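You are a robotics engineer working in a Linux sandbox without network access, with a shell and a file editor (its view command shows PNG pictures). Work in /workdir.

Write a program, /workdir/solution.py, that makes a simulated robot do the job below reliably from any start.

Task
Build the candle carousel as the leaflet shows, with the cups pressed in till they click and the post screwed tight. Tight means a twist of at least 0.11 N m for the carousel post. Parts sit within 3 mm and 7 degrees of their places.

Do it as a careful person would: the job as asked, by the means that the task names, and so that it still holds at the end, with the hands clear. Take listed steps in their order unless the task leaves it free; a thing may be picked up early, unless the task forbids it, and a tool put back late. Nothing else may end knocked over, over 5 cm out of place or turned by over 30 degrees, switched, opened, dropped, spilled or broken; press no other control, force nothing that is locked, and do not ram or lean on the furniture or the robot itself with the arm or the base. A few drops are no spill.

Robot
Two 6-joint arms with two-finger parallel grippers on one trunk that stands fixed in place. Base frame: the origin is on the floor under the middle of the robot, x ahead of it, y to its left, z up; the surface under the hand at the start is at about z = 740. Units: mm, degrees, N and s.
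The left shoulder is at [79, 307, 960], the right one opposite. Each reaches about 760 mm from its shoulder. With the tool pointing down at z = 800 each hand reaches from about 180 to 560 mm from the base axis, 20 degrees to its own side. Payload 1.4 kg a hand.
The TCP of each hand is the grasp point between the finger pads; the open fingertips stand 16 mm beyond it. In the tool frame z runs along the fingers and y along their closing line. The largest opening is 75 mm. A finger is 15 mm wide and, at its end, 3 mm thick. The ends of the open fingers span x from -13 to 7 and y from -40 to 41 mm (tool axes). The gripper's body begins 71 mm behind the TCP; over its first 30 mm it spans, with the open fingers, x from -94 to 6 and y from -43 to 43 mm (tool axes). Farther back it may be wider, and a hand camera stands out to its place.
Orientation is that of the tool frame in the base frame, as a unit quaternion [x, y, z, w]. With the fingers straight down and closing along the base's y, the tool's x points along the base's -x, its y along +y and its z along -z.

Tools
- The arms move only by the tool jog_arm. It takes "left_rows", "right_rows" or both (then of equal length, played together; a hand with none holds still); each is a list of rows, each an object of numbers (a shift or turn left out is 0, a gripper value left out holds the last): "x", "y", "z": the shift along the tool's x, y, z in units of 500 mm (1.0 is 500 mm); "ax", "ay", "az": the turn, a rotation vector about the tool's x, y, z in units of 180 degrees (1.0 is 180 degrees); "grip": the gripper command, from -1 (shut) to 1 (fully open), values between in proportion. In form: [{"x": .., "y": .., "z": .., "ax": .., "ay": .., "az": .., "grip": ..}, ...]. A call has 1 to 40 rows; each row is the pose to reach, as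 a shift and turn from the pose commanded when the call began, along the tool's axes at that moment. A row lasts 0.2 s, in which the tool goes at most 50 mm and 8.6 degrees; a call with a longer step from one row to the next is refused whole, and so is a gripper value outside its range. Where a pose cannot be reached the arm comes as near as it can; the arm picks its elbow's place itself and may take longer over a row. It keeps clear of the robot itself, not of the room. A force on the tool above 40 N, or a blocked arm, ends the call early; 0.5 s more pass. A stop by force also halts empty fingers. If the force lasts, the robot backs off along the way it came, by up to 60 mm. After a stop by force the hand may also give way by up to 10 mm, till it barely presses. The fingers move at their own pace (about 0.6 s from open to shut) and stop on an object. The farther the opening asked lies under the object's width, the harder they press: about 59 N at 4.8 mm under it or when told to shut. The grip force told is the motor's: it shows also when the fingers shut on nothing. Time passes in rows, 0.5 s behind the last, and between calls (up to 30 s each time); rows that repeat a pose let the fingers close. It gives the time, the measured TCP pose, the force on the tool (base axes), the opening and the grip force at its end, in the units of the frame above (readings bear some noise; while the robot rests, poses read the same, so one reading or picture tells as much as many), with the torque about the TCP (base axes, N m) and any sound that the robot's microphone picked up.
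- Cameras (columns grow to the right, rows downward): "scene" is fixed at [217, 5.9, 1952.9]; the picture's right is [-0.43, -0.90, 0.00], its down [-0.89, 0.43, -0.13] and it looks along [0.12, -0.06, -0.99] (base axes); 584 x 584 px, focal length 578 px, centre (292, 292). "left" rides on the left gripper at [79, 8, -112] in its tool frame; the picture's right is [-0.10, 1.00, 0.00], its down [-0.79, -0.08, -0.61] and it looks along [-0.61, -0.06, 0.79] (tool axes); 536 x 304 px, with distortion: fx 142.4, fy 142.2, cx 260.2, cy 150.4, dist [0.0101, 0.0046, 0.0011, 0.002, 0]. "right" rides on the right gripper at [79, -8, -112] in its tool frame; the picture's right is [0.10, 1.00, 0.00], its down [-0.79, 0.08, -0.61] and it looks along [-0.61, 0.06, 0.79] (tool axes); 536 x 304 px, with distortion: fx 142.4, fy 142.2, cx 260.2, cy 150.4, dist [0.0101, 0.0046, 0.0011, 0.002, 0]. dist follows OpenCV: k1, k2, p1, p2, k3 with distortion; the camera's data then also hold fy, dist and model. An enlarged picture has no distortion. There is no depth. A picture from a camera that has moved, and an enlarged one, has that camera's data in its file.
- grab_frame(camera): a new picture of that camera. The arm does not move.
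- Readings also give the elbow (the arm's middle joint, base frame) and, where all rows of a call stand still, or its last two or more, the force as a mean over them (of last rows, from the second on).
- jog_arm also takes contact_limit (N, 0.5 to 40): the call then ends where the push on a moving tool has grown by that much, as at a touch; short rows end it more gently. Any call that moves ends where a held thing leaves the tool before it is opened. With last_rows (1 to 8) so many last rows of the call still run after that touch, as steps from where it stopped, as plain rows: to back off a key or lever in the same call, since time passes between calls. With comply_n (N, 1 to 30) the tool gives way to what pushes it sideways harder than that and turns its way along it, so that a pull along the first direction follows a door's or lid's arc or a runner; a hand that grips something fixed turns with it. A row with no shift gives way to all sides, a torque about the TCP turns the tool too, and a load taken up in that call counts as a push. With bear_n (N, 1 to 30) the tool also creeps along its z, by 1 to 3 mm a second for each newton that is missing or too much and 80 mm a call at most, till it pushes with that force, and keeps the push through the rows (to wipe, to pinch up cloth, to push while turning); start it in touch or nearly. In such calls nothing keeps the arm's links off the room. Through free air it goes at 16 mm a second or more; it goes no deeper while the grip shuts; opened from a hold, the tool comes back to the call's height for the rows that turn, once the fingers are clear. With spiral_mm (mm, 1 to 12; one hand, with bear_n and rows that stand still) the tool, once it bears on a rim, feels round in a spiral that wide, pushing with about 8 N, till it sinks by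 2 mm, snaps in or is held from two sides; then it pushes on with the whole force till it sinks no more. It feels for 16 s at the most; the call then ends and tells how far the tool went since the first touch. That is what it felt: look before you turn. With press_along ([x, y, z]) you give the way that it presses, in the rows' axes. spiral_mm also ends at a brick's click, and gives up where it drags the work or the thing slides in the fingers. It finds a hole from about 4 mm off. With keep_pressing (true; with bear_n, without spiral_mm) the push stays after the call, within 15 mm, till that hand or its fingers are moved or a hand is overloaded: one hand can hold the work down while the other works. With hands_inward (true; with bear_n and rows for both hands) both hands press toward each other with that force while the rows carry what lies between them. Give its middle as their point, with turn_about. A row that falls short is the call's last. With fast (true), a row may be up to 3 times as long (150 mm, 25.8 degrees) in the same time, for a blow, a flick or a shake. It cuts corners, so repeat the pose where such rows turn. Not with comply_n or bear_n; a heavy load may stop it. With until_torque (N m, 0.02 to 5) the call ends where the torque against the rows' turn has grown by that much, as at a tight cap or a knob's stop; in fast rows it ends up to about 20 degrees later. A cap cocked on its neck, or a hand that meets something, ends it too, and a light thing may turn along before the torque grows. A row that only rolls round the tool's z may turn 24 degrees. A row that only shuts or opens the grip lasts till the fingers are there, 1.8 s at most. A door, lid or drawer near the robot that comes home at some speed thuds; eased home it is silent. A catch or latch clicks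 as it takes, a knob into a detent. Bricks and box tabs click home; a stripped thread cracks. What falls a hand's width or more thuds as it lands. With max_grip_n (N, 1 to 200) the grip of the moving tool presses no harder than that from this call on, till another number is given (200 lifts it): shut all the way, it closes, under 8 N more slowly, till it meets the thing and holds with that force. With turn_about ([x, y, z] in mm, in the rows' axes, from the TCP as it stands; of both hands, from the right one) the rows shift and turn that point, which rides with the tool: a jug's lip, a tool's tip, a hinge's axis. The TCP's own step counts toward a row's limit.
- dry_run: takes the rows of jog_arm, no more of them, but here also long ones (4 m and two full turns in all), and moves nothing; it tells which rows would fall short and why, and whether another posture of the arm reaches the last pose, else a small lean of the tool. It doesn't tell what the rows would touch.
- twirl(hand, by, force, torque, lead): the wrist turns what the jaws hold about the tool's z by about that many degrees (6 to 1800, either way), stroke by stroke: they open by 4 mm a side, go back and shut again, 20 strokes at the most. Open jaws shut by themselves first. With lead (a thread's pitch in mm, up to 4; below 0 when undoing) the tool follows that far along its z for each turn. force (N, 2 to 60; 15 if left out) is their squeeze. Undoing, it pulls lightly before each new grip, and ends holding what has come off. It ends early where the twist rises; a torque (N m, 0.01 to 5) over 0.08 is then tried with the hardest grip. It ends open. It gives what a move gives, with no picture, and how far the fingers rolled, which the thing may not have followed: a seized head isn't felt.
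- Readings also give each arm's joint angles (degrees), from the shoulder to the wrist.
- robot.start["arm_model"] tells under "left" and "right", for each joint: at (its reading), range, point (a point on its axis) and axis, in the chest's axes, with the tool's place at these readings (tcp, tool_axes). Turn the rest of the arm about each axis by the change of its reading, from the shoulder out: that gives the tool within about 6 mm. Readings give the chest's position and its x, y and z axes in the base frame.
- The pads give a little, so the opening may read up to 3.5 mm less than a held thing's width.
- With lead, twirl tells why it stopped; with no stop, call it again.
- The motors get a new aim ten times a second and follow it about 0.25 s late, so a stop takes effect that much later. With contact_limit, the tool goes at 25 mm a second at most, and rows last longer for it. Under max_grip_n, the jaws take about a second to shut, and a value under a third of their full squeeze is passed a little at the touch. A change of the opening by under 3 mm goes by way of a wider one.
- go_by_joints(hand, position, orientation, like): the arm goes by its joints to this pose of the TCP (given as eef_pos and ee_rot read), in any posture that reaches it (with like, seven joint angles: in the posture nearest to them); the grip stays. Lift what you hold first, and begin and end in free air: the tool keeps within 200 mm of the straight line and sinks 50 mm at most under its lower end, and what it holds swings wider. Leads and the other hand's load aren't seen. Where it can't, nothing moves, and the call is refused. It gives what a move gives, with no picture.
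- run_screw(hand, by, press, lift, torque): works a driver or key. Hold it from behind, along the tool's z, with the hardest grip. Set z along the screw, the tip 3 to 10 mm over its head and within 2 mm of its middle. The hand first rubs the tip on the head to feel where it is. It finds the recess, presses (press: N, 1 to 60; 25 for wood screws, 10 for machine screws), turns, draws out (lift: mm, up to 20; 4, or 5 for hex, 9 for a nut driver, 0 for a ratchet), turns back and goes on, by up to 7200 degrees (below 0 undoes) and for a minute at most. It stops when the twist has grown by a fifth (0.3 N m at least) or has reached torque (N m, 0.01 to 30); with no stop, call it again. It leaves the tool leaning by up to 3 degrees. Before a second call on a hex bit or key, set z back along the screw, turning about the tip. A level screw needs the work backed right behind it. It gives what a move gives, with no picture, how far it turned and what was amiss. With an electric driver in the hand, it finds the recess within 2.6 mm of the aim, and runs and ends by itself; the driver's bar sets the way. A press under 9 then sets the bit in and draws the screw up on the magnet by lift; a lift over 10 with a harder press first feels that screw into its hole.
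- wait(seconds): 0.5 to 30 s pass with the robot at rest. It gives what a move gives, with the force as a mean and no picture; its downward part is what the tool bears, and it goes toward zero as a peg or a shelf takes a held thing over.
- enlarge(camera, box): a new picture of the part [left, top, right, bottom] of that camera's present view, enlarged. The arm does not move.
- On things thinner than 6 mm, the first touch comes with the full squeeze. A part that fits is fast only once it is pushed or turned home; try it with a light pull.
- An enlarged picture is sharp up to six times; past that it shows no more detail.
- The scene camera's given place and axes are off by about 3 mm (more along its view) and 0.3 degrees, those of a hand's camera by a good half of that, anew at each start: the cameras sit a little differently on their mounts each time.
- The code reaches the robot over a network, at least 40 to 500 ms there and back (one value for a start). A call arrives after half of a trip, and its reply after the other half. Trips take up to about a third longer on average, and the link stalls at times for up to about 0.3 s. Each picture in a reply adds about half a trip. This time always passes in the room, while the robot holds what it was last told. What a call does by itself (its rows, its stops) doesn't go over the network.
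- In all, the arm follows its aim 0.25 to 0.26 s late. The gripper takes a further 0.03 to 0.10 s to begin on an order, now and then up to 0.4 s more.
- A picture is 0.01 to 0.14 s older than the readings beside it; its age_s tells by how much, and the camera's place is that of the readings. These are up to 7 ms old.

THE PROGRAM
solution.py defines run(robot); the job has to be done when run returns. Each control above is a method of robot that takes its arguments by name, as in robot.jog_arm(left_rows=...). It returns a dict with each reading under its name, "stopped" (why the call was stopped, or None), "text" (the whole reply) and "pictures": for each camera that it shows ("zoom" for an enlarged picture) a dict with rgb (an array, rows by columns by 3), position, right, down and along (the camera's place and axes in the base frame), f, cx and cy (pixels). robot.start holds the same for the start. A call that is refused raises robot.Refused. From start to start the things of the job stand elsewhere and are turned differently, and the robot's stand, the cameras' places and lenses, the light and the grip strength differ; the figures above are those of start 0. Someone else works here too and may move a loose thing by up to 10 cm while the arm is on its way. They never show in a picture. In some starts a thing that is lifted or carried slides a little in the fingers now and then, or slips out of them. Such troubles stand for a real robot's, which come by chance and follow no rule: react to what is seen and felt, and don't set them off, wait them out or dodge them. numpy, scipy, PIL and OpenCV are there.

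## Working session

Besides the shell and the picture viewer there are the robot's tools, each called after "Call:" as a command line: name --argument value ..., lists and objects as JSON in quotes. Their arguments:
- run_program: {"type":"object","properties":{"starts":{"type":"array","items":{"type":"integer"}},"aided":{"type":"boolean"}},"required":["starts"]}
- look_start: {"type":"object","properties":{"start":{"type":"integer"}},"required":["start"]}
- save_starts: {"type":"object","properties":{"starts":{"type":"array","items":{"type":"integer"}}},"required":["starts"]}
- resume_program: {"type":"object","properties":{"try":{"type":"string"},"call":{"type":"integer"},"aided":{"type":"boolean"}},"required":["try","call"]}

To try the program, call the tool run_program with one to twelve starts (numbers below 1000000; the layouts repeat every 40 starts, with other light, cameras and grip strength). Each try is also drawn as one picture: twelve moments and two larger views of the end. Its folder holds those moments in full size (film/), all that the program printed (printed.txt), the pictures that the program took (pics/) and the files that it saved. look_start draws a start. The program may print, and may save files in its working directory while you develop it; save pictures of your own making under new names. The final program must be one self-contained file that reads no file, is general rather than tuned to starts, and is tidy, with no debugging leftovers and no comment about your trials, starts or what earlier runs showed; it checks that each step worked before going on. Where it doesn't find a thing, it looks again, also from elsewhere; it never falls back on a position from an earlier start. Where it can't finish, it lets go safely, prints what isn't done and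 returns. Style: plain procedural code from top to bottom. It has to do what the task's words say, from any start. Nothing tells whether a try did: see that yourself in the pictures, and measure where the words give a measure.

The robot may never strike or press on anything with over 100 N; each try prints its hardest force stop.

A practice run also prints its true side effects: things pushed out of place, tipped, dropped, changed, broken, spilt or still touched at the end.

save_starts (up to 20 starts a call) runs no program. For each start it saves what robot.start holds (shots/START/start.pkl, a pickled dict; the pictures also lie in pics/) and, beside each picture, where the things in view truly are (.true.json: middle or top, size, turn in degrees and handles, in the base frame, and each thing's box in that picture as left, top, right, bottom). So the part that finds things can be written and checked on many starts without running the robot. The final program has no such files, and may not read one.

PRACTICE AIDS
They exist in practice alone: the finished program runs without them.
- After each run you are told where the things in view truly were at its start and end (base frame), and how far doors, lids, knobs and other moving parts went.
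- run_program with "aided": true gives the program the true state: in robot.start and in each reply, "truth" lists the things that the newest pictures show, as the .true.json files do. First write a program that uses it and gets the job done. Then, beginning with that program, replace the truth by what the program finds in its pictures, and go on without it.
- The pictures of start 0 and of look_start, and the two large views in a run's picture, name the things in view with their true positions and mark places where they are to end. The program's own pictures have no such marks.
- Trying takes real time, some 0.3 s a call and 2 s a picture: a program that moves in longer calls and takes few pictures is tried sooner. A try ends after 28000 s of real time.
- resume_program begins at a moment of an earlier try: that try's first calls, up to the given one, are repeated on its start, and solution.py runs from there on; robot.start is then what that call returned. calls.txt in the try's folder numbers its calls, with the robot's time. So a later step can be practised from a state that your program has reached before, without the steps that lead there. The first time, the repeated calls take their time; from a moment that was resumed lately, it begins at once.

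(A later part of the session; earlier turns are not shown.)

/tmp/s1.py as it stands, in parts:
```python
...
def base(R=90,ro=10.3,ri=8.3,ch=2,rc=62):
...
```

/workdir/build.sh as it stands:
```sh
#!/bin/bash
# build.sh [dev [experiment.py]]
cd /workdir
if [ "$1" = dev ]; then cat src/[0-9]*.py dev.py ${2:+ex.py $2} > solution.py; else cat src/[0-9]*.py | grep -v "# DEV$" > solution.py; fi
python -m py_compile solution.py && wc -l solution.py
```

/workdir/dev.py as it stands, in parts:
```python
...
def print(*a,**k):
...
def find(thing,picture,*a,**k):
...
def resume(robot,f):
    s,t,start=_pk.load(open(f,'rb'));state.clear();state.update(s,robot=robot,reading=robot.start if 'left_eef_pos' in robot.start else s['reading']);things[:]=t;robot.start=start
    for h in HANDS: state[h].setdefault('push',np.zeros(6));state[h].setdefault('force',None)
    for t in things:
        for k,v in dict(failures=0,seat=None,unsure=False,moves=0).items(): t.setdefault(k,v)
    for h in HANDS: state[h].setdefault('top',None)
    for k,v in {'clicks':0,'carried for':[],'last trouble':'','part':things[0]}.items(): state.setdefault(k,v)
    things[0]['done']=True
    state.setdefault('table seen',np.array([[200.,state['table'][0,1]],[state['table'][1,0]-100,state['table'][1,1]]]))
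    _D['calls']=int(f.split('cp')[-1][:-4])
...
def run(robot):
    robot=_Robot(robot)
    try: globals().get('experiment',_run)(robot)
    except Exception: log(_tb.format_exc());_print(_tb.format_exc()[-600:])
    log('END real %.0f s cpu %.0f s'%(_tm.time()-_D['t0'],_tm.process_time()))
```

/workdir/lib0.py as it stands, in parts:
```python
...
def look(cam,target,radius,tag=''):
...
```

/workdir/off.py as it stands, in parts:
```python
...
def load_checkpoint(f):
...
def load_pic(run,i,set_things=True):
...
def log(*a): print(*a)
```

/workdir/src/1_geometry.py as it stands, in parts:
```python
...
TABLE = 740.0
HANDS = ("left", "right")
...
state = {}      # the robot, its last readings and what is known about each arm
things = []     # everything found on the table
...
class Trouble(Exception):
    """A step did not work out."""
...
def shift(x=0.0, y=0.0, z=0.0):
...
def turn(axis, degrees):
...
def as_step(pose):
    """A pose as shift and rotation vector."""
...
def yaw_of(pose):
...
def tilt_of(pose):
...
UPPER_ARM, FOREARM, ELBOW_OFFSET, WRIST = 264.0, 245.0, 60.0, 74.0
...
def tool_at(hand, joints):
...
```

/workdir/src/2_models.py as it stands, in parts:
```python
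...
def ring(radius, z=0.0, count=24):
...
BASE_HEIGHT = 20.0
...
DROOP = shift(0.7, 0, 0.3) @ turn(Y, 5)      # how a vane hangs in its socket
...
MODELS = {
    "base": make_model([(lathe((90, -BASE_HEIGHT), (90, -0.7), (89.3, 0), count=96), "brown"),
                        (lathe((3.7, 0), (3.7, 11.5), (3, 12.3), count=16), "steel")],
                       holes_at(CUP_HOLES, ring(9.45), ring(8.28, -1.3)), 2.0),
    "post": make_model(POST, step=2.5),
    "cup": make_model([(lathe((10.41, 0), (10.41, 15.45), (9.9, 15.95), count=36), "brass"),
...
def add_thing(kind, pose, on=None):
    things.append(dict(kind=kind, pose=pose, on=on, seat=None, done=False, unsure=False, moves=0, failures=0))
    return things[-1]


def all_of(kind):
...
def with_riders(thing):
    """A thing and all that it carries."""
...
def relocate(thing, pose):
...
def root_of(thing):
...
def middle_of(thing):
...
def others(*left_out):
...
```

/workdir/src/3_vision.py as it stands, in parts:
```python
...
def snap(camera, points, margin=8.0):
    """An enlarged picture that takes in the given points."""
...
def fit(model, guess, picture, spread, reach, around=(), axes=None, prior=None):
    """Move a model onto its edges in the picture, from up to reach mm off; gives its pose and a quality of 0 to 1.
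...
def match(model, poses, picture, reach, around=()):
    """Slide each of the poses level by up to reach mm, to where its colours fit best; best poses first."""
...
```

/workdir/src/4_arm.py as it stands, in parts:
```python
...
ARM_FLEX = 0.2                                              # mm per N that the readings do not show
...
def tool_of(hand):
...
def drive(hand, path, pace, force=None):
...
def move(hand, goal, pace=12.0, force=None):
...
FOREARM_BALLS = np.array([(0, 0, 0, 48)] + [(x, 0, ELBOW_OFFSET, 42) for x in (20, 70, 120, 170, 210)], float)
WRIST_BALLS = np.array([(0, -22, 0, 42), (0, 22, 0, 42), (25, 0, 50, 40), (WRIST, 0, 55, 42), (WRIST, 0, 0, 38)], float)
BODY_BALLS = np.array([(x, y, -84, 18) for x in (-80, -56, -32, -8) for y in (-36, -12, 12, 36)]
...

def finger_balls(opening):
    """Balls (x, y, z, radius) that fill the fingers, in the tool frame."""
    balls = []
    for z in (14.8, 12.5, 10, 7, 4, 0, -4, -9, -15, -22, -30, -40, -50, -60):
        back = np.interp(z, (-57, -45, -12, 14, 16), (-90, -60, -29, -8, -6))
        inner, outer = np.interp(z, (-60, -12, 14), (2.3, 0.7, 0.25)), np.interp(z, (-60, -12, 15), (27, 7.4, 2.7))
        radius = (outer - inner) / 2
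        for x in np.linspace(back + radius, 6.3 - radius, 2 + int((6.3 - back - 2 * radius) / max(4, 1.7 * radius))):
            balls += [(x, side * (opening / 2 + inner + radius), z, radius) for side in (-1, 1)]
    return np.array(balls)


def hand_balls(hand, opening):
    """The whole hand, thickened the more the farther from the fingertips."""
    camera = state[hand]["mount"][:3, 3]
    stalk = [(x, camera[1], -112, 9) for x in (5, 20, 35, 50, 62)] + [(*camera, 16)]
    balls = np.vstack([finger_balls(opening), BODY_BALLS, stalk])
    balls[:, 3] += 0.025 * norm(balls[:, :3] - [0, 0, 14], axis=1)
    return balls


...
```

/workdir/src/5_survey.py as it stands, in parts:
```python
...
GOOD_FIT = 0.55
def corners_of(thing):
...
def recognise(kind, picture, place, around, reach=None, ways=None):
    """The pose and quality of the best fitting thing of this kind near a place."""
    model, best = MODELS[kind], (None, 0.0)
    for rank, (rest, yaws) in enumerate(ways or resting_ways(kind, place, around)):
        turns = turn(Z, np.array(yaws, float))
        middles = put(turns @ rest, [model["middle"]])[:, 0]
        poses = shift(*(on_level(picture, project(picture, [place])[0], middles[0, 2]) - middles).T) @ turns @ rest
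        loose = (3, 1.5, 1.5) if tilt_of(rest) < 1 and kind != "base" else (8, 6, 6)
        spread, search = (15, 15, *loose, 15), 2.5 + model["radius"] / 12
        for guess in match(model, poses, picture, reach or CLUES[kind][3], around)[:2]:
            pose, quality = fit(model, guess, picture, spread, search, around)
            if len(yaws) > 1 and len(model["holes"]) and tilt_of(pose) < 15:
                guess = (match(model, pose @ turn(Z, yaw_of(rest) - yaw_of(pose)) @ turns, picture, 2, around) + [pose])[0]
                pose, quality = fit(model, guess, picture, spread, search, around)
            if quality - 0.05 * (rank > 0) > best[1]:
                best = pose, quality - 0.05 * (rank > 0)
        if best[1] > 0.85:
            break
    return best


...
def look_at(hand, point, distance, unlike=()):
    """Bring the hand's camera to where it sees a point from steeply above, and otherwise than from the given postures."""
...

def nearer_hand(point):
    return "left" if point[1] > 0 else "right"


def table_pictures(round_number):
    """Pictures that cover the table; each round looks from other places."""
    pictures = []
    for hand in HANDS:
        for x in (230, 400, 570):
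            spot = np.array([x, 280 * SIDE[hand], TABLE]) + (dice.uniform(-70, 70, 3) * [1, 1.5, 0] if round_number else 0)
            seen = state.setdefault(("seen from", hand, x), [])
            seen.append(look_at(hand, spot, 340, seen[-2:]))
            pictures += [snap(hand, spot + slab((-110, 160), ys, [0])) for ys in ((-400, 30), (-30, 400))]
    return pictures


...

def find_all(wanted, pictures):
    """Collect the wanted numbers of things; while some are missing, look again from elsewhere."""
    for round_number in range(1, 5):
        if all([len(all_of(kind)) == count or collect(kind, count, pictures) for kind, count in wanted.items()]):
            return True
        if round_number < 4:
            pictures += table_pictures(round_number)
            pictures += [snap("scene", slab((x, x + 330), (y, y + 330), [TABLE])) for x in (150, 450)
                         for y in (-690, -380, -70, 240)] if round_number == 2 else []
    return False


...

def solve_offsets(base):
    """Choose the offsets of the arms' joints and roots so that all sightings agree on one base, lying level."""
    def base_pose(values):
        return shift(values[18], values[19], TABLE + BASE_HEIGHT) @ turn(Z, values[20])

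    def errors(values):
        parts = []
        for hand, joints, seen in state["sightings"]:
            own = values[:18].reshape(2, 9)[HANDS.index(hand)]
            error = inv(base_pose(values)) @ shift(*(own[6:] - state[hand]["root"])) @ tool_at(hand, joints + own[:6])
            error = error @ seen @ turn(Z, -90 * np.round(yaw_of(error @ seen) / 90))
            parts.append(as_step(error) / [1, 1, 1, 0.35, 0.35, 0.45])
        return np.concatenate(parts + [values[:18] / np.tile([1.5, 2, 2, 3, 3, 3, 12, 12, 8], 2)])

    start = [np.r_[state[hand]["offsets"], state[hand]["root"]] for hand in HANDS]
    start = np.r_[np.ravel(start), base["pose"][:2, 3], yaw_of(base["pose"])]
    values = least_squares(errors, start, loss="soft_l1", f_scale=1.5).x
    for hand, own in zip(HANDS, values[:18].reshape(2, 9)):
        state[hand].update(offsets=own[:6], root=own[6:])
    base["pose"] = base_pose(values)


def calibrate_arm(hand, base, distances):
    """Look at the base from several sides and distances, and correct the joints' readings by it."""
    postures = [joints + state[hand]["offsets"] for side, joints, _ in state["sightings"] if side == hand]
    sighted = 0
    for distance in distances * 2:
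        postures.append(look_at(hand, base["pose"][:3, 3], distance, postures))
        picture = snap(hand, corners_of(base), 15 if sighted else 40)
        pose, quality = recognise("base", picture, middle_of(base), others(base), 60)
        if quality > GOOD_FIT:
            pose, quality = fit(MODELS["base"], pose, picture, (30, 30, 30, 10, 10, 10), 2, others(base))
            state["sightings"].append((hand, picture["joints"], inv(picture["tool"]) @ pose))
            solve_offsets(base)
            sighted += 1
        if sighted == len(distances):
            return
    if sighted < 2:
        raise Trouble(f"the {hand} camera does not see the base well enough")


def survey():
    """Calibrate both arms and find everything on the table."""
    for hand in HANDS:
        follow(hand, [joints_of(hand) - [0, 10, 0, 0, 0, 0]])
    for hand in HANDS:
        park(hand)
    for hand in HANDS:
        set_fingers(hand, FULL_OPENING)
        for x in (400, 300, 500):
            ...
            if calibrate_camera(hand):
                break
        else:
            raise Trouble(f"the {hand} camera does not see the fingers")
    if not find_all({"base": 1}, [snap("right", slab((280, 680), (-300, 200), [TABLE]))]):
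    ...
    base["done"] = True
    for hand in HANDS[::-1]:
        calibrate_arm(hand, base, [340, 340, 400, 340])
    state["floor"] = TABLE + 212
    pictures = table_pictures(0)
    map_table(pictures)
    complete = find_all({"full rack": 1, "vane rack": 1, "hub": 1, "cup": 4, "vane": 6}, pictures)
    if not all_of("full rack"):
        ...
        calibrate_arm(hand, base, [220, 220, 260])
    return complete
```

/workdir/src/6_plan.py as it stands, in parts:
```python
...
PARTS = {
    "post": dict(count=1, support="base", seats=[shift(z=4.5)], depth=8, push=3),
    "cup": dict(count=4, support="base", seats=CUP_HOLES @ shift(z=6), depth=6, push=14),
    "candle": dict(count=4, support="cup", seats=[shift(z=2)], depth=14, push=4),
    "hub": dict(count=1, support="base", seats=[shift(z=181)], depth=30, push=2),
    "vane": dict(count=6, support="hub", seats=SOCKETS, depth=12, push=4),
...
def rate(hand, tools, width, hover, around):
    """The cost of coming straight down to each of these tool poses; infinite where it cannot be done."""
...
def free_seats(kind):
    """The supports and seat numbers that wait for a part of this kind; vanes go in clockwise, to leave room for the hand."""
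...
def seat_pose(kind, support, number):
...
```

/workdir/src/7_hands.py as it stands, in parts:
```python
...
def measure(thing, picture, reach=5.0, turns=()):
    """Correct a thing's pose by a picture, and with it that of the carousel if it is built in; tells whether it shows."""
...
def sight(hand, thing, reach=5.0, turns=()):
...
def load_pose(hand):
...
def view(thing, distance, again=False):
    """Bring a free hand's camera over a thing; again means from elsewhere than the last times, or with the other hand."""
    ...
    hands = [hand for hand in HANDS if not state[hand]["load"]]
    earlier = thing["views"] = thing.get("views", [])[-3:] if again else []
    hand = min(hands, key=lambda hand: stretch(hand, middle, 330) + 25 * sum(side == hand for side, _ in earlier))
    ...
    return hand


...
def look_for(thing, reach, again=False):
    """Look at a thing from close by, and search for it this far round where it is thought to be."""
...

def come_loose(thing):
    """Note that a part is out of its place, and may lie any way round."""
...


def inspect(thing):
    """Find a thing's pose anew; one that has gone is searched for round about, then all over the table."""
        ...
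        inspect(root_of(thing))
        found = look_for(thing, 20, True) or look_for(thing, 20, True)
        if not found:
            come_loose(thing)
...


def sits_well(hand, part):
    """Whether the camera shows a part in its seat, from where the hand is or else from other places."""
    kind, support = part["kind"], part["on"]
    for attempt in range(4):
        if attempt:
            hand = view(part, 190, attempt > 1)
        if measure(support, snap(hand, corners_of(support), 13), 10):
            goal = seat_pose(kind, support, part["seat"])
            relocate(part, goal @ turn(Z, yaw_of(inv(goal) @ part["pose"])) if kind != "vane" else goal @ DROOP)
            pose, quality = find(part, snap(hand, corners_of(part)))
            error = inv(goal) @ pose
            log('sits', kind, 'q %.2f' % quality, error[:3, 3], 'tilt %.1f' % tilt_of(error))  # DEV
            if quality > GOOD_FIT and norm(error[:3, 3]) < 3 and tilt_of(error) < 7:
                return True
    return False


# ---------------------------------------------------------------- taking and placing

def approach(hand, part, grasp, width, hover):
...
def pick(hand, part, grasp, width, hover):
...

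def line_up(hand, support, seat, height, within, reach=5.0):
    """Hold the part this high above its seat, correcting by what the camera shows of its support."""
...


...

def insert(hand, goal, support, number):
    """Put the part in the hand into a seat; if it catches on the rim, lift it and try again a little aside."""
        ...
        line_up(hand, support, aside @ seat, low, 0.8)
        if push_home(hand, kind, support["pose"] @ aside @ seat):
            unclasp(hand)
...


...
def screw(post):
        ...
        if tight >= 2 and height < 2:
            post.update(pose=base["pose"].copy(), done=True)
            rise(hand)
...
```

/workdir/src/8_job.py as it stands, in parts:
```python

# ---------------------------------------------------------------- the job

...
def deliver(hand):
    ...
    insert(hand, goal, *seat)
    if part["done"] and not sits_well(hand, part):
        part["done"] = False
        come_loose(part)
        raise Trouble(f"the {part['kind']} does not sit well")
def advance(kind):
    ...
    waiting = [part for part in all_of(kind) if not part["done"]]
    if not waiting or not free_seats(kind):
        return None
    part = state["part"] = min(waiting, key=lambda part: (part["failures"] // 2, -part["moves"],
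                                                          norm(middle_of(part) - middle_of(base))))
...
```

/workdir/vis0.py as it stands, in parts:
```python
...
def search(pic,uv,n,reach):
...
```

View /tmp/m.png

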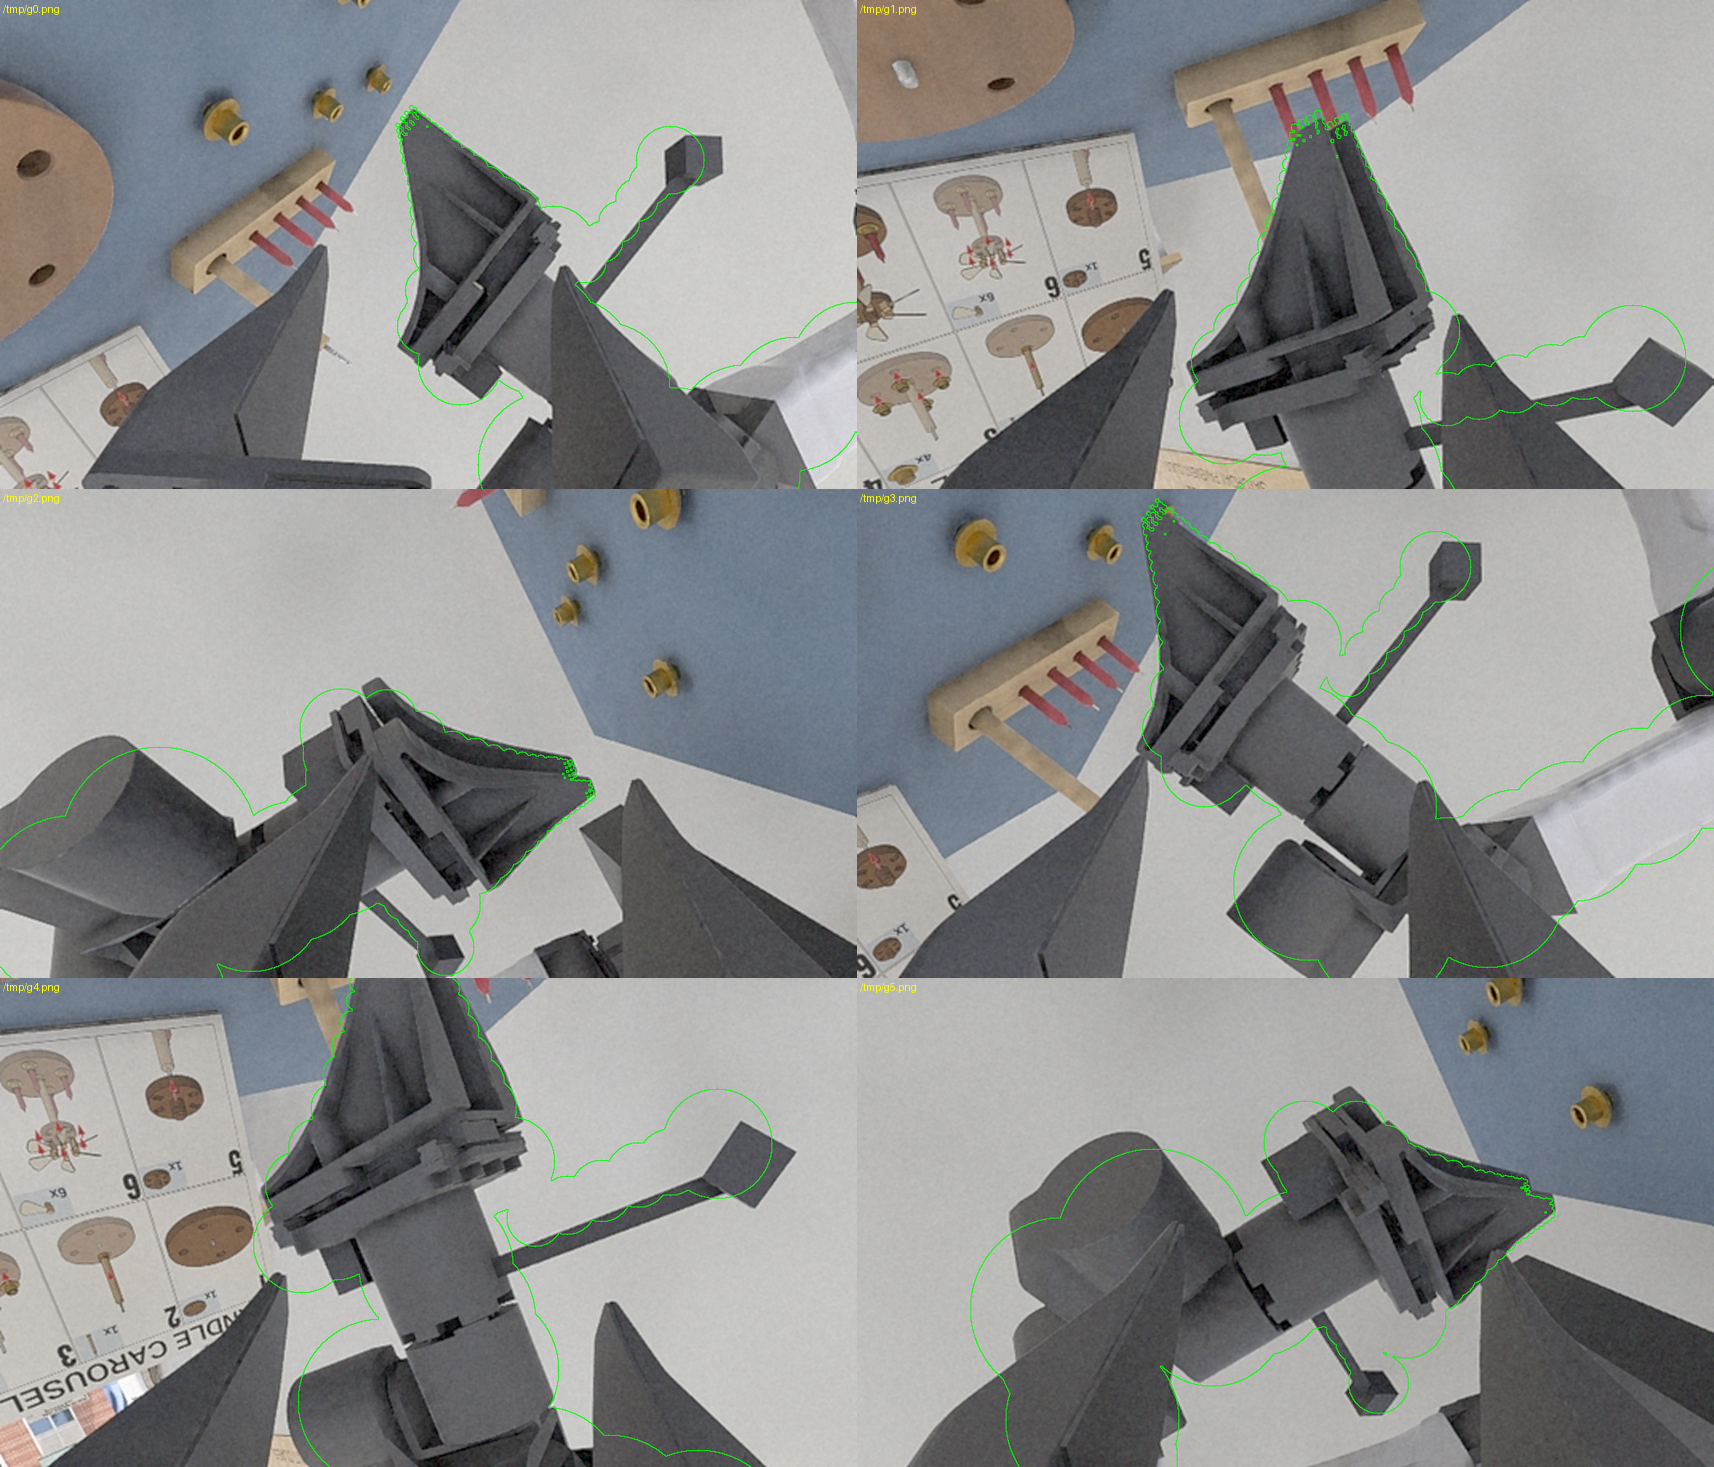

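```bash
cd /workdir && python - <<'E'
import re
s=open('src/4_arm.py').read()
old=s[s.index('WRIST_BALLS ='):s.index('def finger_balls')]
new='''WRIST_BALLS = np.array([(0, -22, 0, 44), (0, 22, 0, 44), (25, 0, 55, 46), (WRIST, 0, 55, 40), (WRIST, 0, 0, 40)]
                       + [(WRIST + x, y, 78, 18) for x, y, _ in ring(19, count=6)], float)
BODY_BALLS = np.array([(x, y, -80, 16) for x in (-72, -44, -16) for y in (-33, -11, 11, 33)]
                      + [(x, y, z, 7.5) for x in (-88, 0) for y in np.linspace(-39, 39, 8) for z in (-66, -80)]
                      + [(-78, y, -100, 16) for y in (-10, 10)] + [(-44, 0, z, 33) for z in (-110, -138)], float)


'''
s=s.replace(old,new)
s=s.replace('''    stalk = [(x, camera[1], -112, 9) for x in (5, 20, 35, 50, 62)] + [(*camera, 16)]
    balls = np.vstack([finger_balls(opening), BODY_BALLS, stalk])
    balls[:, 3] += 0.025 *''','''    stalk = [(x, camera[1], -122, 6) for x in range(-5, 70, 12)] + [(*camera + [7, 0, -10], 18)]
    balls = np.vstack([finger_balls(opening), BODY_BALLS, stalk])
    balls[:, 3] += 0.035 *''')
s=s.replace("back = np.interp(z, (-57, -45, -12, 14, 16), (-90, -60, -29, -8, -6))","back = np.interp(z, (-57, -45, -12, 14, 16), (-90, -64, -30, -8, -6))")
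open('src/4_arm.py','w').write(s)
E
python /tmp/a2.py
```

```text
(no output)
```

View /tmp/m.png

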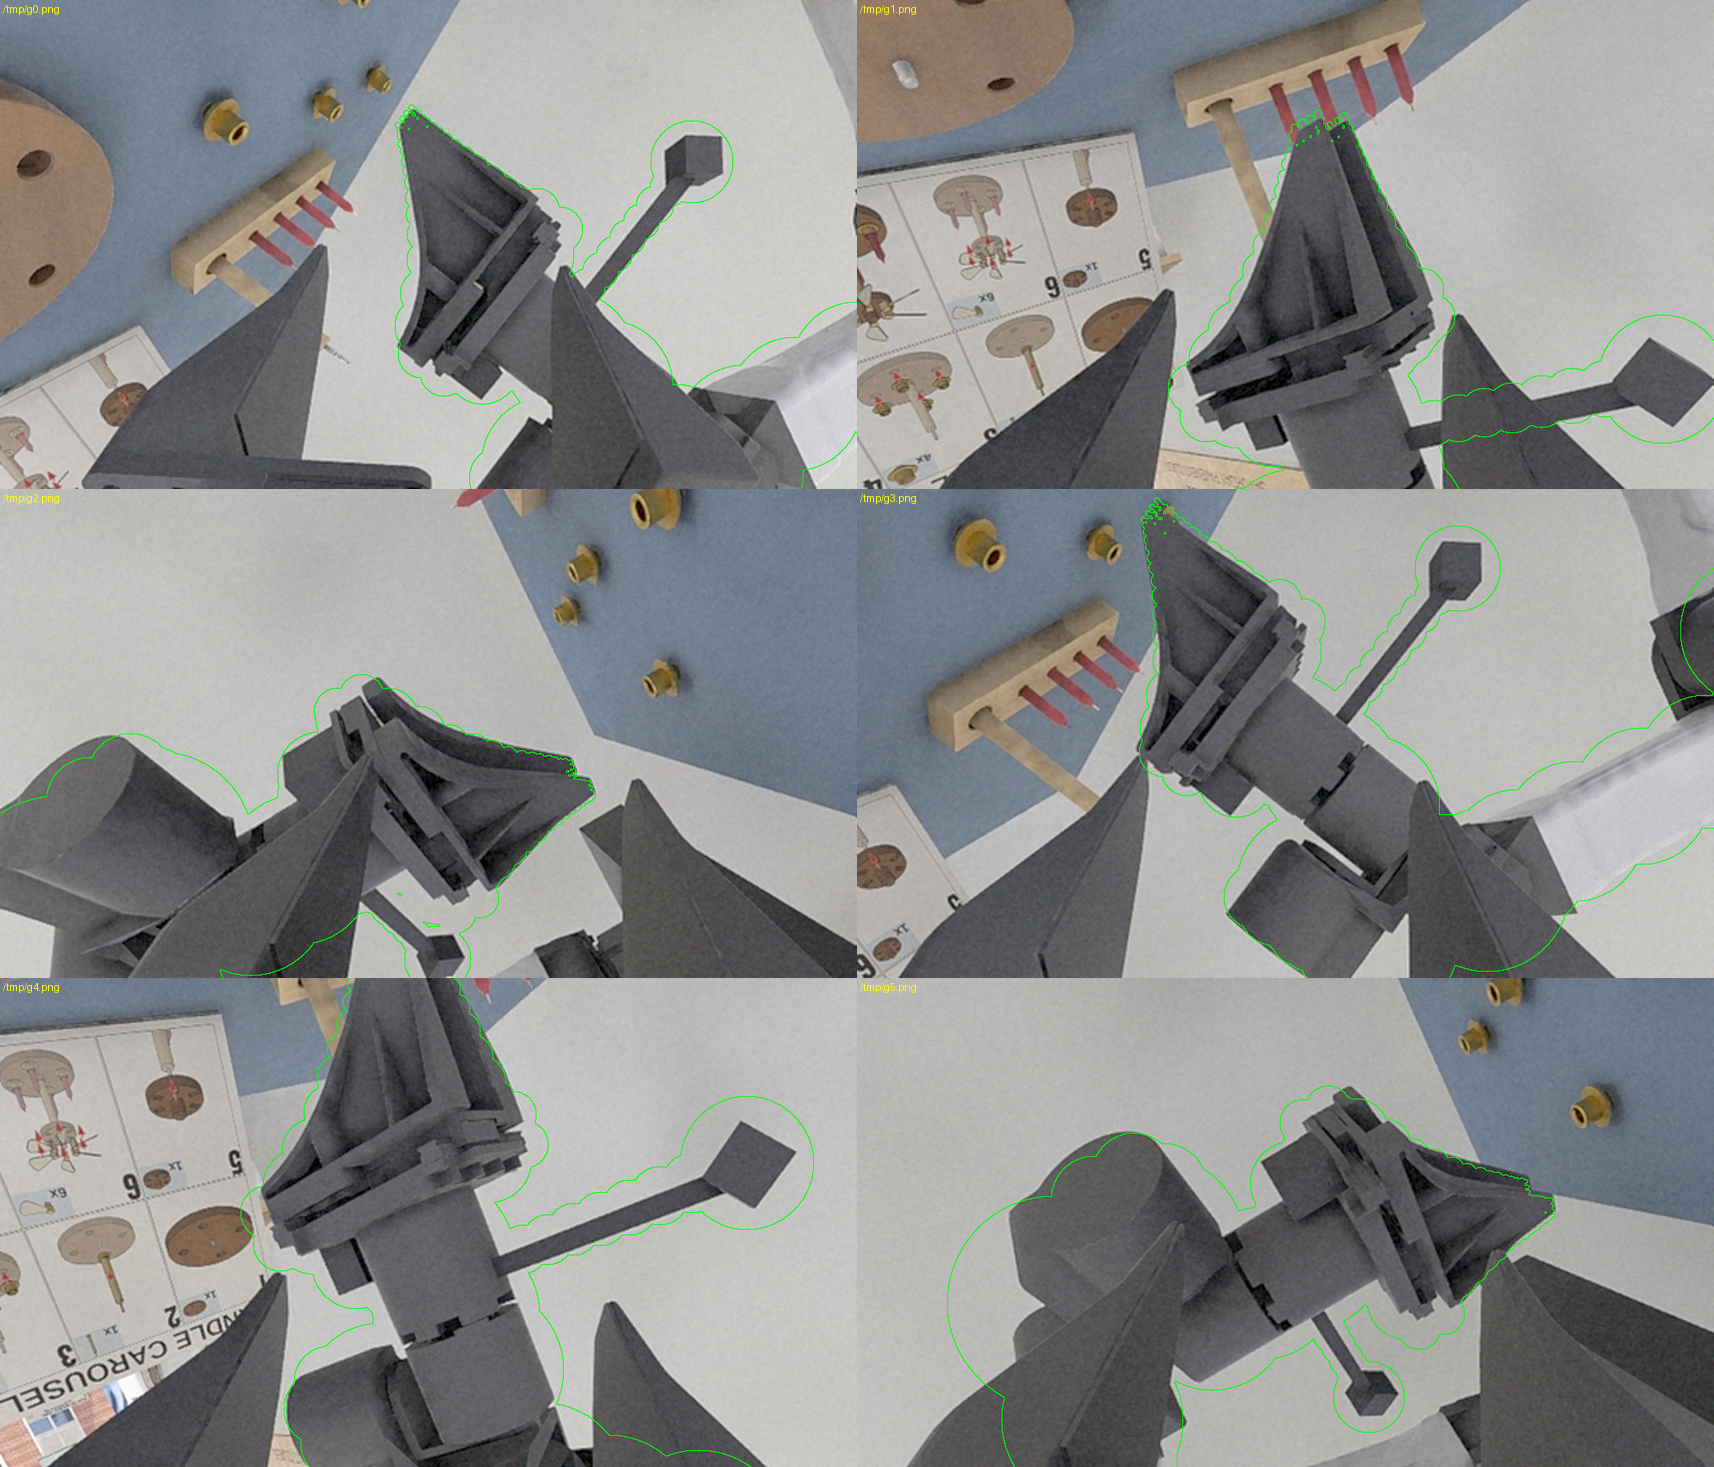

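```bash
cd /workdir && for d in runs/011_start* runs/031_start17; do grep offsets $d/dev.txt | tail -1; done; grep -h "THING" runs/011_start8/dev.txt | head -20 | cut -c1-150; cat /tmp/p6.py; free -m
```

```text
[62] offsets [ 0.16  0.27  0.05 -0.38  0.97 -0.99] [-4.2  3.3 -0.3] [-0.51  0.49 -0.08  1.58 -2.86 -3.07] [ 4.2 -3.3 -0.9] [591.39  59.05] 52.0
[63] offsets [-1.06  0.45  0.5   2.96 -0.46  1.34] [ 5.   1.2 -1.1] [-0.16 -0.21 -0.29 -0.33 -0.87  0.67] [-5.  -1.2 -4.1] [404.92 -95.22] 77.5
[65] offsets [-0.08 -0.37  0.42 -0.03  0.52  5.27] [-3.4 -1.4 -3.9] [-0.66  0.26 -0.7   4.19  1.51 -1.01] [ 3.4  1.4 -6.2] [444.77  -6.22] 45.9
[65] offsets [-0.5   0.15  0.05 -0.32  0.89 -0.82] [-3.5 -2.9 -1.3] [-1.19  0.39 -0.32  1.82 -2.86 -3.03] [ 3.5  2.9 -2.9] [595.46  58.71] 52.3
[65] THING base [444.8  -6.2 756.5] [46.  0.  0.]  err [-3.23 -5.22  0.5 ] true yaw -89.0 tilt 0
[65] THING leaflet [772.   24.  872.5] [0. 0. 0.]  
[65] THING candle rack [478.1 245.1 749.8] [-93.   1.  -0.]  
[65] THING vane rack [ 426.3 -330.3  749.4] [88. -0. -0.]  
[65] THING hub [ 260.8 -203.4  763.4] [103.   1.   2.]  err [-8.16 -7.37  1.38] true yaw 163.0 tilt 0
[65] THING cup [383.6 279.2 753.7] [-1.  0.  0.]  err [-4.44  0.22 -0.3 ] true yaw -83.0 tilt 0
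[65] THING cup [368.7 133.5 751.4] [0. 0. 1.]  err [-7.31 -6.53 -2.61] true yaw 111.0 tilt 0
[65] THING cup [568.5 259.6 752.2] [-2.  1.  1.]  err [-7.49  1.59 -1.79] true yaw 88.0 tilt 0
[65] THING cup [422.2 480.5 752.9] [-0.  0.  0.]  err [-6.76 -1.5  -1.08] true yaw 28.0 tilt 0
[65] THING vane [272.1 -83.4 748.6] [ 67.  -4. -76.]  err [-7.94 -6.41 -1.44] true yaw 67.0 tilt 76
[65] THING vane [ 534.9 -341.8  749.3] [-127.   -4.  -76.]  err [-4.11 -7.81 -0.7 ] true yaw -127.0 tilt 76
[65] THING vane [ 546.6 -418.   749.8] [ -4.  -4. -75.]  err [-4.36 -8.   -0.18] true yaw -4.0 tilt 76
[65] THING vane [ 557.5 -152.4  748.6] [-43.  -4. -76.]  err [-5.5  -7.41 -1.37] true yaw -43.0 tilt 76
[65] THING vane [ 343.2 -415.3  747.2] [-64.  -4. -76.]  err [-8.78 -7.25 -2.79] true yaw -64.0 tilt 76
[65] THING vane [ 430.7 -203.9  762.1] [-160.   -1.  -35.]  err [-9.33 -7.94 -0.85] true yaw -160.0 tilt 35
[65] THING post [474.1 158.9 839.1] [-93.   1.  -0.]  
[65] THING candle [483.  334.5 782.1] [-93.   1.  -0.]  err [-4.95  1.52 -5.94] true yaw -92.0 tilt 0
[65] THING candle [480.9 294.6 781.5] [-93.   1.  -0.]  err [-5.08  1.58 -6.51] true yaw -92.0 tilt 0
[65] THING candle [478.8 254.6 780.9] [-93.   1.  -0.]  err [-5.2   1.64 -7.08] true yaw -92.0 tilt 0
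[65] THING candle [476.7 214.7 780.3] [-93.   1.  -0.]  err [-5.32  1.7  -7.65] true yaw -92.0 tilt 0
exec(open('/workdir/off.py').read())
def truth(s):
    T={}
    for c in ['scene','left','right']:
        for t in json.load(open(f'/workdir/shots/{s}/pics/000_{c}.true.json'))['things']: T[(t['name'],tuple(t['centre']))]=t
    return list(T.values())
def layout(s):
    fake_start(s);state['floor']=TABLE;state['wall']=700;state['table seen']=np.array([[200.,-650],[850,550]])
    for t in truth(s):
        c=np.array(t['centre']);n=t['name']
        if n=='carousel base': add_thing('base',shift(*c[:2],760)@turn(Z,t['yaw']+45))['done']=True
        if n=='rotor hub': add_thing('hub',shift(*c[:2],757))
        if n=='candle cup': add_thing('cup',shift(*c[:2],752))
        if n=='small red candle': add_thing('candle',shift(*c[:2],748))
        if n=='rotor vane':
            way={76:0,77:0,75:0,144:2,145:2}.get(round(t['tilt']))
            if way is None: continue
            p=turn(Z,t['yaw'])@RESTING['vane'][way][0];m=put(p,[(32,0,5.3)])[0];add_thing('vane',shift(*(c-m)[:2])@p)
if __name__=='__main__':
  for s in map(int,sys.argv[1:]):
    layout(s)
    if not all_of('base'): print(s,'no base');continue
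    base=all_of('base')[0];r=plan_carry(base);print('START',s,base['pose'][:2,3],r and (r[0],r[3][:2,3]))
    if r: relocate(base,r[3])
    add_thing('post',base['pose'].copy(),base)['done']=True
    things[:]=[t for t in things if t['kind'] not in('cup','candle')]
    r=plan_carry(base);print('   then',r and (r[0],r[3][:2,3]))
    if r: relocate(base,r[3])
    things[:]=[t for t in things if t['kind']!='hub'];add_thing('hub',base['pose']@shift(z=179),base)['done']=True
    for p in all_of('vane'):
        print('  d %.0f yaw %.0f'%(norm(p['pose'][:2,3]-[60,-300]),yaw_of(p['pose'])),end=' ')
        try: plan_pick(p)
        except Trouble as e: print(e)
               total        used        free      shared  buff/cache   available
Mem:            3984         325        3581          13         302        3659
Swap:              0           0           0
```

```bash
cd /workdir && python - <<'E'
def sub(f,old,new):
    s=open(f).read();assert s.count(old)==1,(f,old,s.count(old));open(f,'w').write(s.replace(old,new))
def between(f,a,b,new):
    s=open(f).read();i=s.index(a);j=s.index(b,i) if b else len(s);open(f,'w').write(s[:i]+new+s[j:])
import inspect,sys
open('ed.py','w').write('''def sub(f,old,new):
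    f='/workdir/src/'+f if '/' not in f else f
    s=open(f).read();assert s.count(old)==1,(f,old,s.count(old));open(f,'w').write(s.replace(old,new))
def between(f,a,b,new):
    f='/workdir/src/'+f if '/' not in f else f
    s=open(f).read();assert s.count(a)==1,(f,a,s.count(a));i=s.index(a);j=s.index(b,i+1) if b else len(s);open(f,'w').write(s[:i]+new+s[j:])
''')
from ed import *
sub('4_arm.py',"for x in (-88, 0) for y in np.linspace(-39, 39, 8) for z in (-66, -80)]","for x in (-88, -1) for y in np.linspace(-39, 39, 8) for z in (-64, -78)]")
sub('4_arm.py',"(WRIST + x, y, 78, 18) for x, y, _ in ring(19, count=6)","(WRIST + x, y, 80, 22) for x, y, _ in ring(19, count=6)")
sub('4_arm.py',"balls[:, 3] += 0.035 * norm(balls[:, :3] - [0, 0, 14], axis=1)","balls[:, 3] += np.interp(norm(balls[:, :3] - [0, 0, 14], axis=1), (0, 60, 160), (0, 1.8, 10))")
sub('5_survey.py','''            if len(yaws) > 1 and len(model["holes"]) and tilt_of(pose) < 15:
                guess = (match(model, pose @ turn(Z, yaw_of(rest) - yaw_of(pose)) @ turns, picture, 2, around) + [pose])[0]
                pose, quality = fit(model, guess, picture, spread, search, around)
''','''            if kind in ("base", "hub") and tilt_of(pose) < 15 and 0.3 < quality < 0.85:
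                pose, quality = max((fit(model, turned, picture, spread, search / 2, around) for turned in pose @ turns),
                                    key=lambda result: result[1])
''')
between('5_survey.py','def solve_offsets','def survey','''def solve_offsets(base):
    """Choose the offsets of the arms' joints and roots so that all sightings agree on a base that lies level.

    Someone may have moved the base between two sightings; that is assumed if it explains them far better.
    """
    hands, joints, seen = map(np.array, zip(*state["sightings"]))

    def sighted(values):
        tools = np.empty_like(seen)
        for hand, own in zip(HANDS, values[:18].reshape(2, 9)):
            tools[hands == hand] = shift(*own[6:] - state[hand]["root"]) @ tool_at(hand, joints[hands == hand] + own[:6])
        return tools @ seen

    def bases(values):
        x, y, yaw = values[18:].reshape(2, 3).T
        return shift(x, y, TABLE + BASE_HEIGHT) @ turn(Z, yaw)

    def errors(values, unmoved):
        error = inv(bases(values))[(np.arange(len(seen)) >= unmoved).astype(int)] @ sighted(values)
        error = error @ turn(Z, -90 * np.round(yaw_of(error) / 90))
        steps = np.c_[error[:, :3, 3], Rotation.from_matrix(error[:, :3, :3]).as_rotvec(degrees=True)]
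        return np.r_[3 * np.arcsinh(steps / [3, 3, 3, 1, 1, 1.3]).ravel(),
                     values[:18] / np.tile([1.5, 2, 2, 3, 3, 3, 6, 6, 5], 2)]

    start = np.ravel([np.r_[state[hand]["offsets"], state[hand]["root"]] for hand in HANDS])
    solutions = []
    for unmoved in range(len(seen)):
        ends = sighted(start)[[0, unmoved]]
        solution = least_squares(errors, np.r_[start, np.c_[ends[:, :2, 3], yaw_of(ends)].ravel()], args=(unmoved,),
                                 ftol=1e-4)
        solutions.append((solution.cost + 25 * (unmoved > 0), solution.x))
    values = min(solutions, key=lambda entry: entry[0])[1]
    log('costs', np.array([cost for cost, _ in solutions]).round())  # DEV
    for hand, own in zip(HANDS, values[:18].reshape(2, 9)):
        state[hand].update(offsets=own[:6], root=own[6:])
    base["pose"] = bases(values)[1]


def calibrate_arm(hand, base, distances):
    """Look at the base from several sides and distances, and correct the joints' readings by it."""
    postures = [joints + state[hand]["offsets"] for side, joints, _ in state["sightings"] if side == hand]
    sighted, reach = 0, 20 if postures else 50
    for distance in distances * 2 + [340] * 2:
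        postures.append(look_at(hand, base["pose"][:3, 3], max(distance, 3 * reach), postures))
        picture = snap(hand, corners_of(base), reach)
        pose, quality = recognise("base", picture, middle_of(base), others(base), reach + 25)
        reach = 15 if quality > 0.7 else 110
        if quality > 0.7:
            pose, quality = fit(MODELS["base"], pose, picture, (30, 30, 30, 10, 10, 10), 2, others(base))
            state["sightings"].append((hand, picture["joints"], inv(picture["tool"]) @ pose))
            solve_offsets(base)
            sighted += 1
        if sighted == len(distances):
            return
    if sighted < len(distances) / 2:
        raise Trouble(f"the {hand} camera does not see the base well enough")


''')
sub('5_survey.py','''    for hand in HANDS[::-1]:
        calibrate_arm(hand, base, [340, 340, 400, 340])
''','''    for hand, distances in (("right", [340, 340, 400]), ("left", [340, 340, 400, 340]), ("right", [340])):
        calibrate_arm(hand, base, distances)
''')
E
cat > /tmp/a3.py <<'E'
exec(open('/workdir/off.py').read())
import re
for s in (1,8,3):
    run=f'runs/031_start{s}';load_checkpoint(glob.glob(run+'/cp[67]?.pkl')[0])
    L=[l for l in open(run+'/dev.txt') if 'recognise base' in l][:14]
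    out=[]
    for l in L:
        i=int(l.split()[4]);place=np.array(re.search(r'pic \d+ \[(.*?)\]',l).group(1).split(),float)
        p=load_pic(run,i);t=time.time();pose,q=recognise('base',p,place,[],60)
        out.append('%s>%.2f(%.1fs)'%(l.split(' q ')[1][:4],q,time.time()-t))
    print(s,*out)
E
python /tmp/a3.py
```

```text
1 0.94>0.95(0.6s) 0.14>0.18(0.1s) 0.88>0.88(1.2s) 0.91>0.90(0.1s) 0.91>0.90(0.1s) 0.93>0.93(0.6s) 0.57>0.85(1.1s) 0.15>0.16(0.1s) 0.15>0.12(0.1s) 0.15>0.15(0.1s) 0.18>0.15(0.1s) 0.17>0.11(0.1s) 0.57>0.85(1.2s) 0.31>0.68(1.1s)
8 0.58>0.94(1.1s) 0.60>0.88(0.7s) 0.59>0.92(0.6s) 0.60>0.92(0.1s) 0.89>0.89(0.7s) 0.86>0.86(0.6s) 0.94>0.94(0.6s) 0.48>0.82(1.2s) 0.92>0.92(0.1s) 0.59>0.90(0.6s) 0.57>0.87(1.0s) 0.59>0.82(1.0s) 0.90>0.90(0.6s) 0.84>0.85(0.9s)
3 0.94>0.94(0.1s) 0.59>0.87(0.1s) 0.90>0.90(0.6s) 0.92>0.92(0.1s) 0.92>0.91(0.1s) 0.88>0.88(0.6s) 0.92>0.92(0.6s) 0.58>0.92(0.1s) 0.91>0.92(0.1s) 0.89>0.89(0.1s) 0.61>0.90(0.6s) 0.55>0.86(0.6s) 0.91>0.91(0.1s) 0.89>0.89(1.0s)
```

```bash
cd /workdir && python - <<'E'
from ed import *
sub('2_models.py','''    things.append(dict(kind=kind, pose=pose, on=on, seat=None, done=False, unsure=False, moves=0, failures=0))
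''','''    """A thing is done when it sits in its seat, and fast when it is screwed or clicked in."""
    things.append(dict(kind=kind, pose=pose, on=on, seat=None, done=False, fast=False, unsure=False,
                       moves=0, failures=0, views=[]))
''')
sub('6_plan.py','"hub": dict(count=1, support="base", seats=[shift(z=181)], depth=30, push=2)','"hub": dict(count=1, support="post", seats=[shift(z=181)], depth=30, push=5)')
sub('7_hands.py','''    earlier = thing["views"] = thing.get("views", [])[-3:] if again else []''','''    earlier = thing["views"] = thing["views"][-3:] if again else []''')
between('7_hands.py','def come_loose','def inspect','''def come_loose(part):
    """Note that a part is out of its place with all that sat on it, and may lie any way round."""
    for rider in with_riders(part):
        rider.update(on=None, seat=None, done=False, unsure=True)
        state["fallen"].add(rider["kind"])


''')
sub('7_hands.py','''        found = look_for(thing, 20, True) or look_for(thing, 20, True)
''','''        found = thing["fast"] or look_for(thing, 20, True) or look_for(thing, 20, True)
''')
between('7_hands.py','def sits_well','# ------------------------------------------','''def sits_well(hand, part):
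    """Whether the camera shows a part in its seat, from where the hand is or else from other places."""
    kind = part["kind"]
    mark, within = (root_of(part), 6) if kind == "hub" else (part["on"], 3)
    for attempt in range(4):
        if attempt:
            hand = view(part, 190, attempt > 1)
        if measure(mark, snap(hand, corners_of(mark), 13), 10):
            goal = seat_pose(kind, part["on"], part["seat"])
            relocate(part, goal @ turn(Z, yaw_of(inv(goal) @ part["pose"])) if kind != "vane" else goal @ DROOP)
            pose, quality = find(part, snap(hand, corners_of(part)), 8)
            error = inv(goal) @ pose
            log('sits', kind, 'q %.2f' % quality, error[:3, 3], 'tilt %.1f' % tilt_of(error))  # DEV
            if quality > GOOD_FIT and norm(error[:3, 3]) < within and tilt_of(error) < 7:
                return True
    return False


''')
between('7_hands.py','def line_up','def insert','''def peek(hand, post):
    """The hub in the hand hides the post, so hold it aside for a look."""
    arm = state[hand]
    above = shift(z=arm["top"] - tool_of(hand)[2, 3]) @ tool_of(hand)
    asides = above @ shift(y=np.array([-80.0, 80]))
    move(hand, above)
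    move(hand, asides[rate(hand, asides, arm["width"], 0, others(arm["load"])).argmin()])
    sight(hand, post["on"], 10)
    sight(hand, post)
    move(hand, above)


def line_up(hand, support, seat, height, within, reach=5.0):
    """Hold the part this high above its seat, correcting by what the camera shows of its support."""
    for attempt in range(4):
        if support["kind"] != "post":
            sight(hand, support, reach)
        elif not attempt:
            peek(hand, support)
        goal = support["pose"] @ shift(z=height) @ seat
        error = as_step(inv(goal) @ load_pose(hand))
        if norm(error[:2]) < within and abs(error[2]) < 3 and norm(error[3:]) < 2:
            return
        move(hand, goal @ inv(state[hand]["in hand"]))


def push_home(hand, part, goal):
    """Lower the part into its seat and press it; tells whether it went in, as a cup shows by its click."""
    kind, clicks = part["kind"], state["clicks"]
    depth, push = PARTS[kind]["depth"], PARTS[kind]["push"]
    move(hand, goal @ inv(state[hand]["in hand"]), 3.0, 0.0)
    for force in (push, 1.8 * push):
        drive(hand, [], 3.0, force)
        height = load_pose(hand)[2, 3] - goal[2, 3] + ARM_FLEX * force
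        log('pushed', kind, force, 'height %.1f' % height, 'clicks', state["clicks"] - clicks, state["reading"][hand + "_contact_force"])  # DEV
        part["fast"] = kind == "cup" and state["clicks"] > clicks
        if part["fast"] or kind != "cup" and -8 < height < min(depth / 2, 5):
            return True
    return -8 < height < 1.5


''')
sub('7_hands.py','push_home(hand, kind, support','push_home(hand, part, support')
sub('7_hands.py','post.update(pose=base["pose"].copy(), done=True)','post.update(pose=base["pose"].copy(), done=True, fast=True)')
sub('8_job.py','''    if part["done"] and not sits_well(hand, part):
        part["done"] = False
''','''    if part["done"] and not part["fast"] and not sits_well(hand, part):
''')
sub('8_job.py','''    if not waiting or not free_seats(kind):
        return None
''','''    if not free_seats(kind):
        return None
    if not waiting:
        state["fallen"].add(kind)
        if not find_all({kind: len(all_of(kind)) + 1}, table_pictures(0)):
            raise Trouble(f"a {kind} was not found")
        return None
''')
sub('5_survey.py','''    complete = find_all(''','''    find_all(''')
sub('5_survey.py','''    return complete
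''','')
between('5_survey.py','def nearer_hand','def table_pictures','')
sub('/workdir/dev.py',"log('END real %.0f s cpu %.0f s'%(_tm.time()-_D['t0'],_tm.process_time()))","log('END real %.0f s cpu %.0f s'%(_tm.time()-_D['t0'],_tm.process_time()),'rss',__import__('resource').getrusage(0).ru_maxrss//1000)")
sub('/workdir/dev.py',"dict(failures=0,seat=None,unsure=False,moves=0)","dict(failures=0,seat=None,unsure=False,moves=0,views=[],fast=t['done'] and t['kind'] in('post','cup'))")
E
grep -n nearer_hand src/*.py; ./build.sh dev; cat > sm.sh <<'E'
#!/bin/bash
# sm.sh run-glob : short summary of runs
for d in "$@"; do echo "== $d"; grep -E "TROUBLE|STOP|^\[[0-9]+\] (plan|carry|END|PRINT|Traceback|table cost)|Error" $d/dev.txt | grep -v "torque grew" | sed -E 's/best pick.*turn/turn/' | cut -c1-${W:-130}; done
E
chmod +x sm.sh
```

```text
1980 solution.py
```

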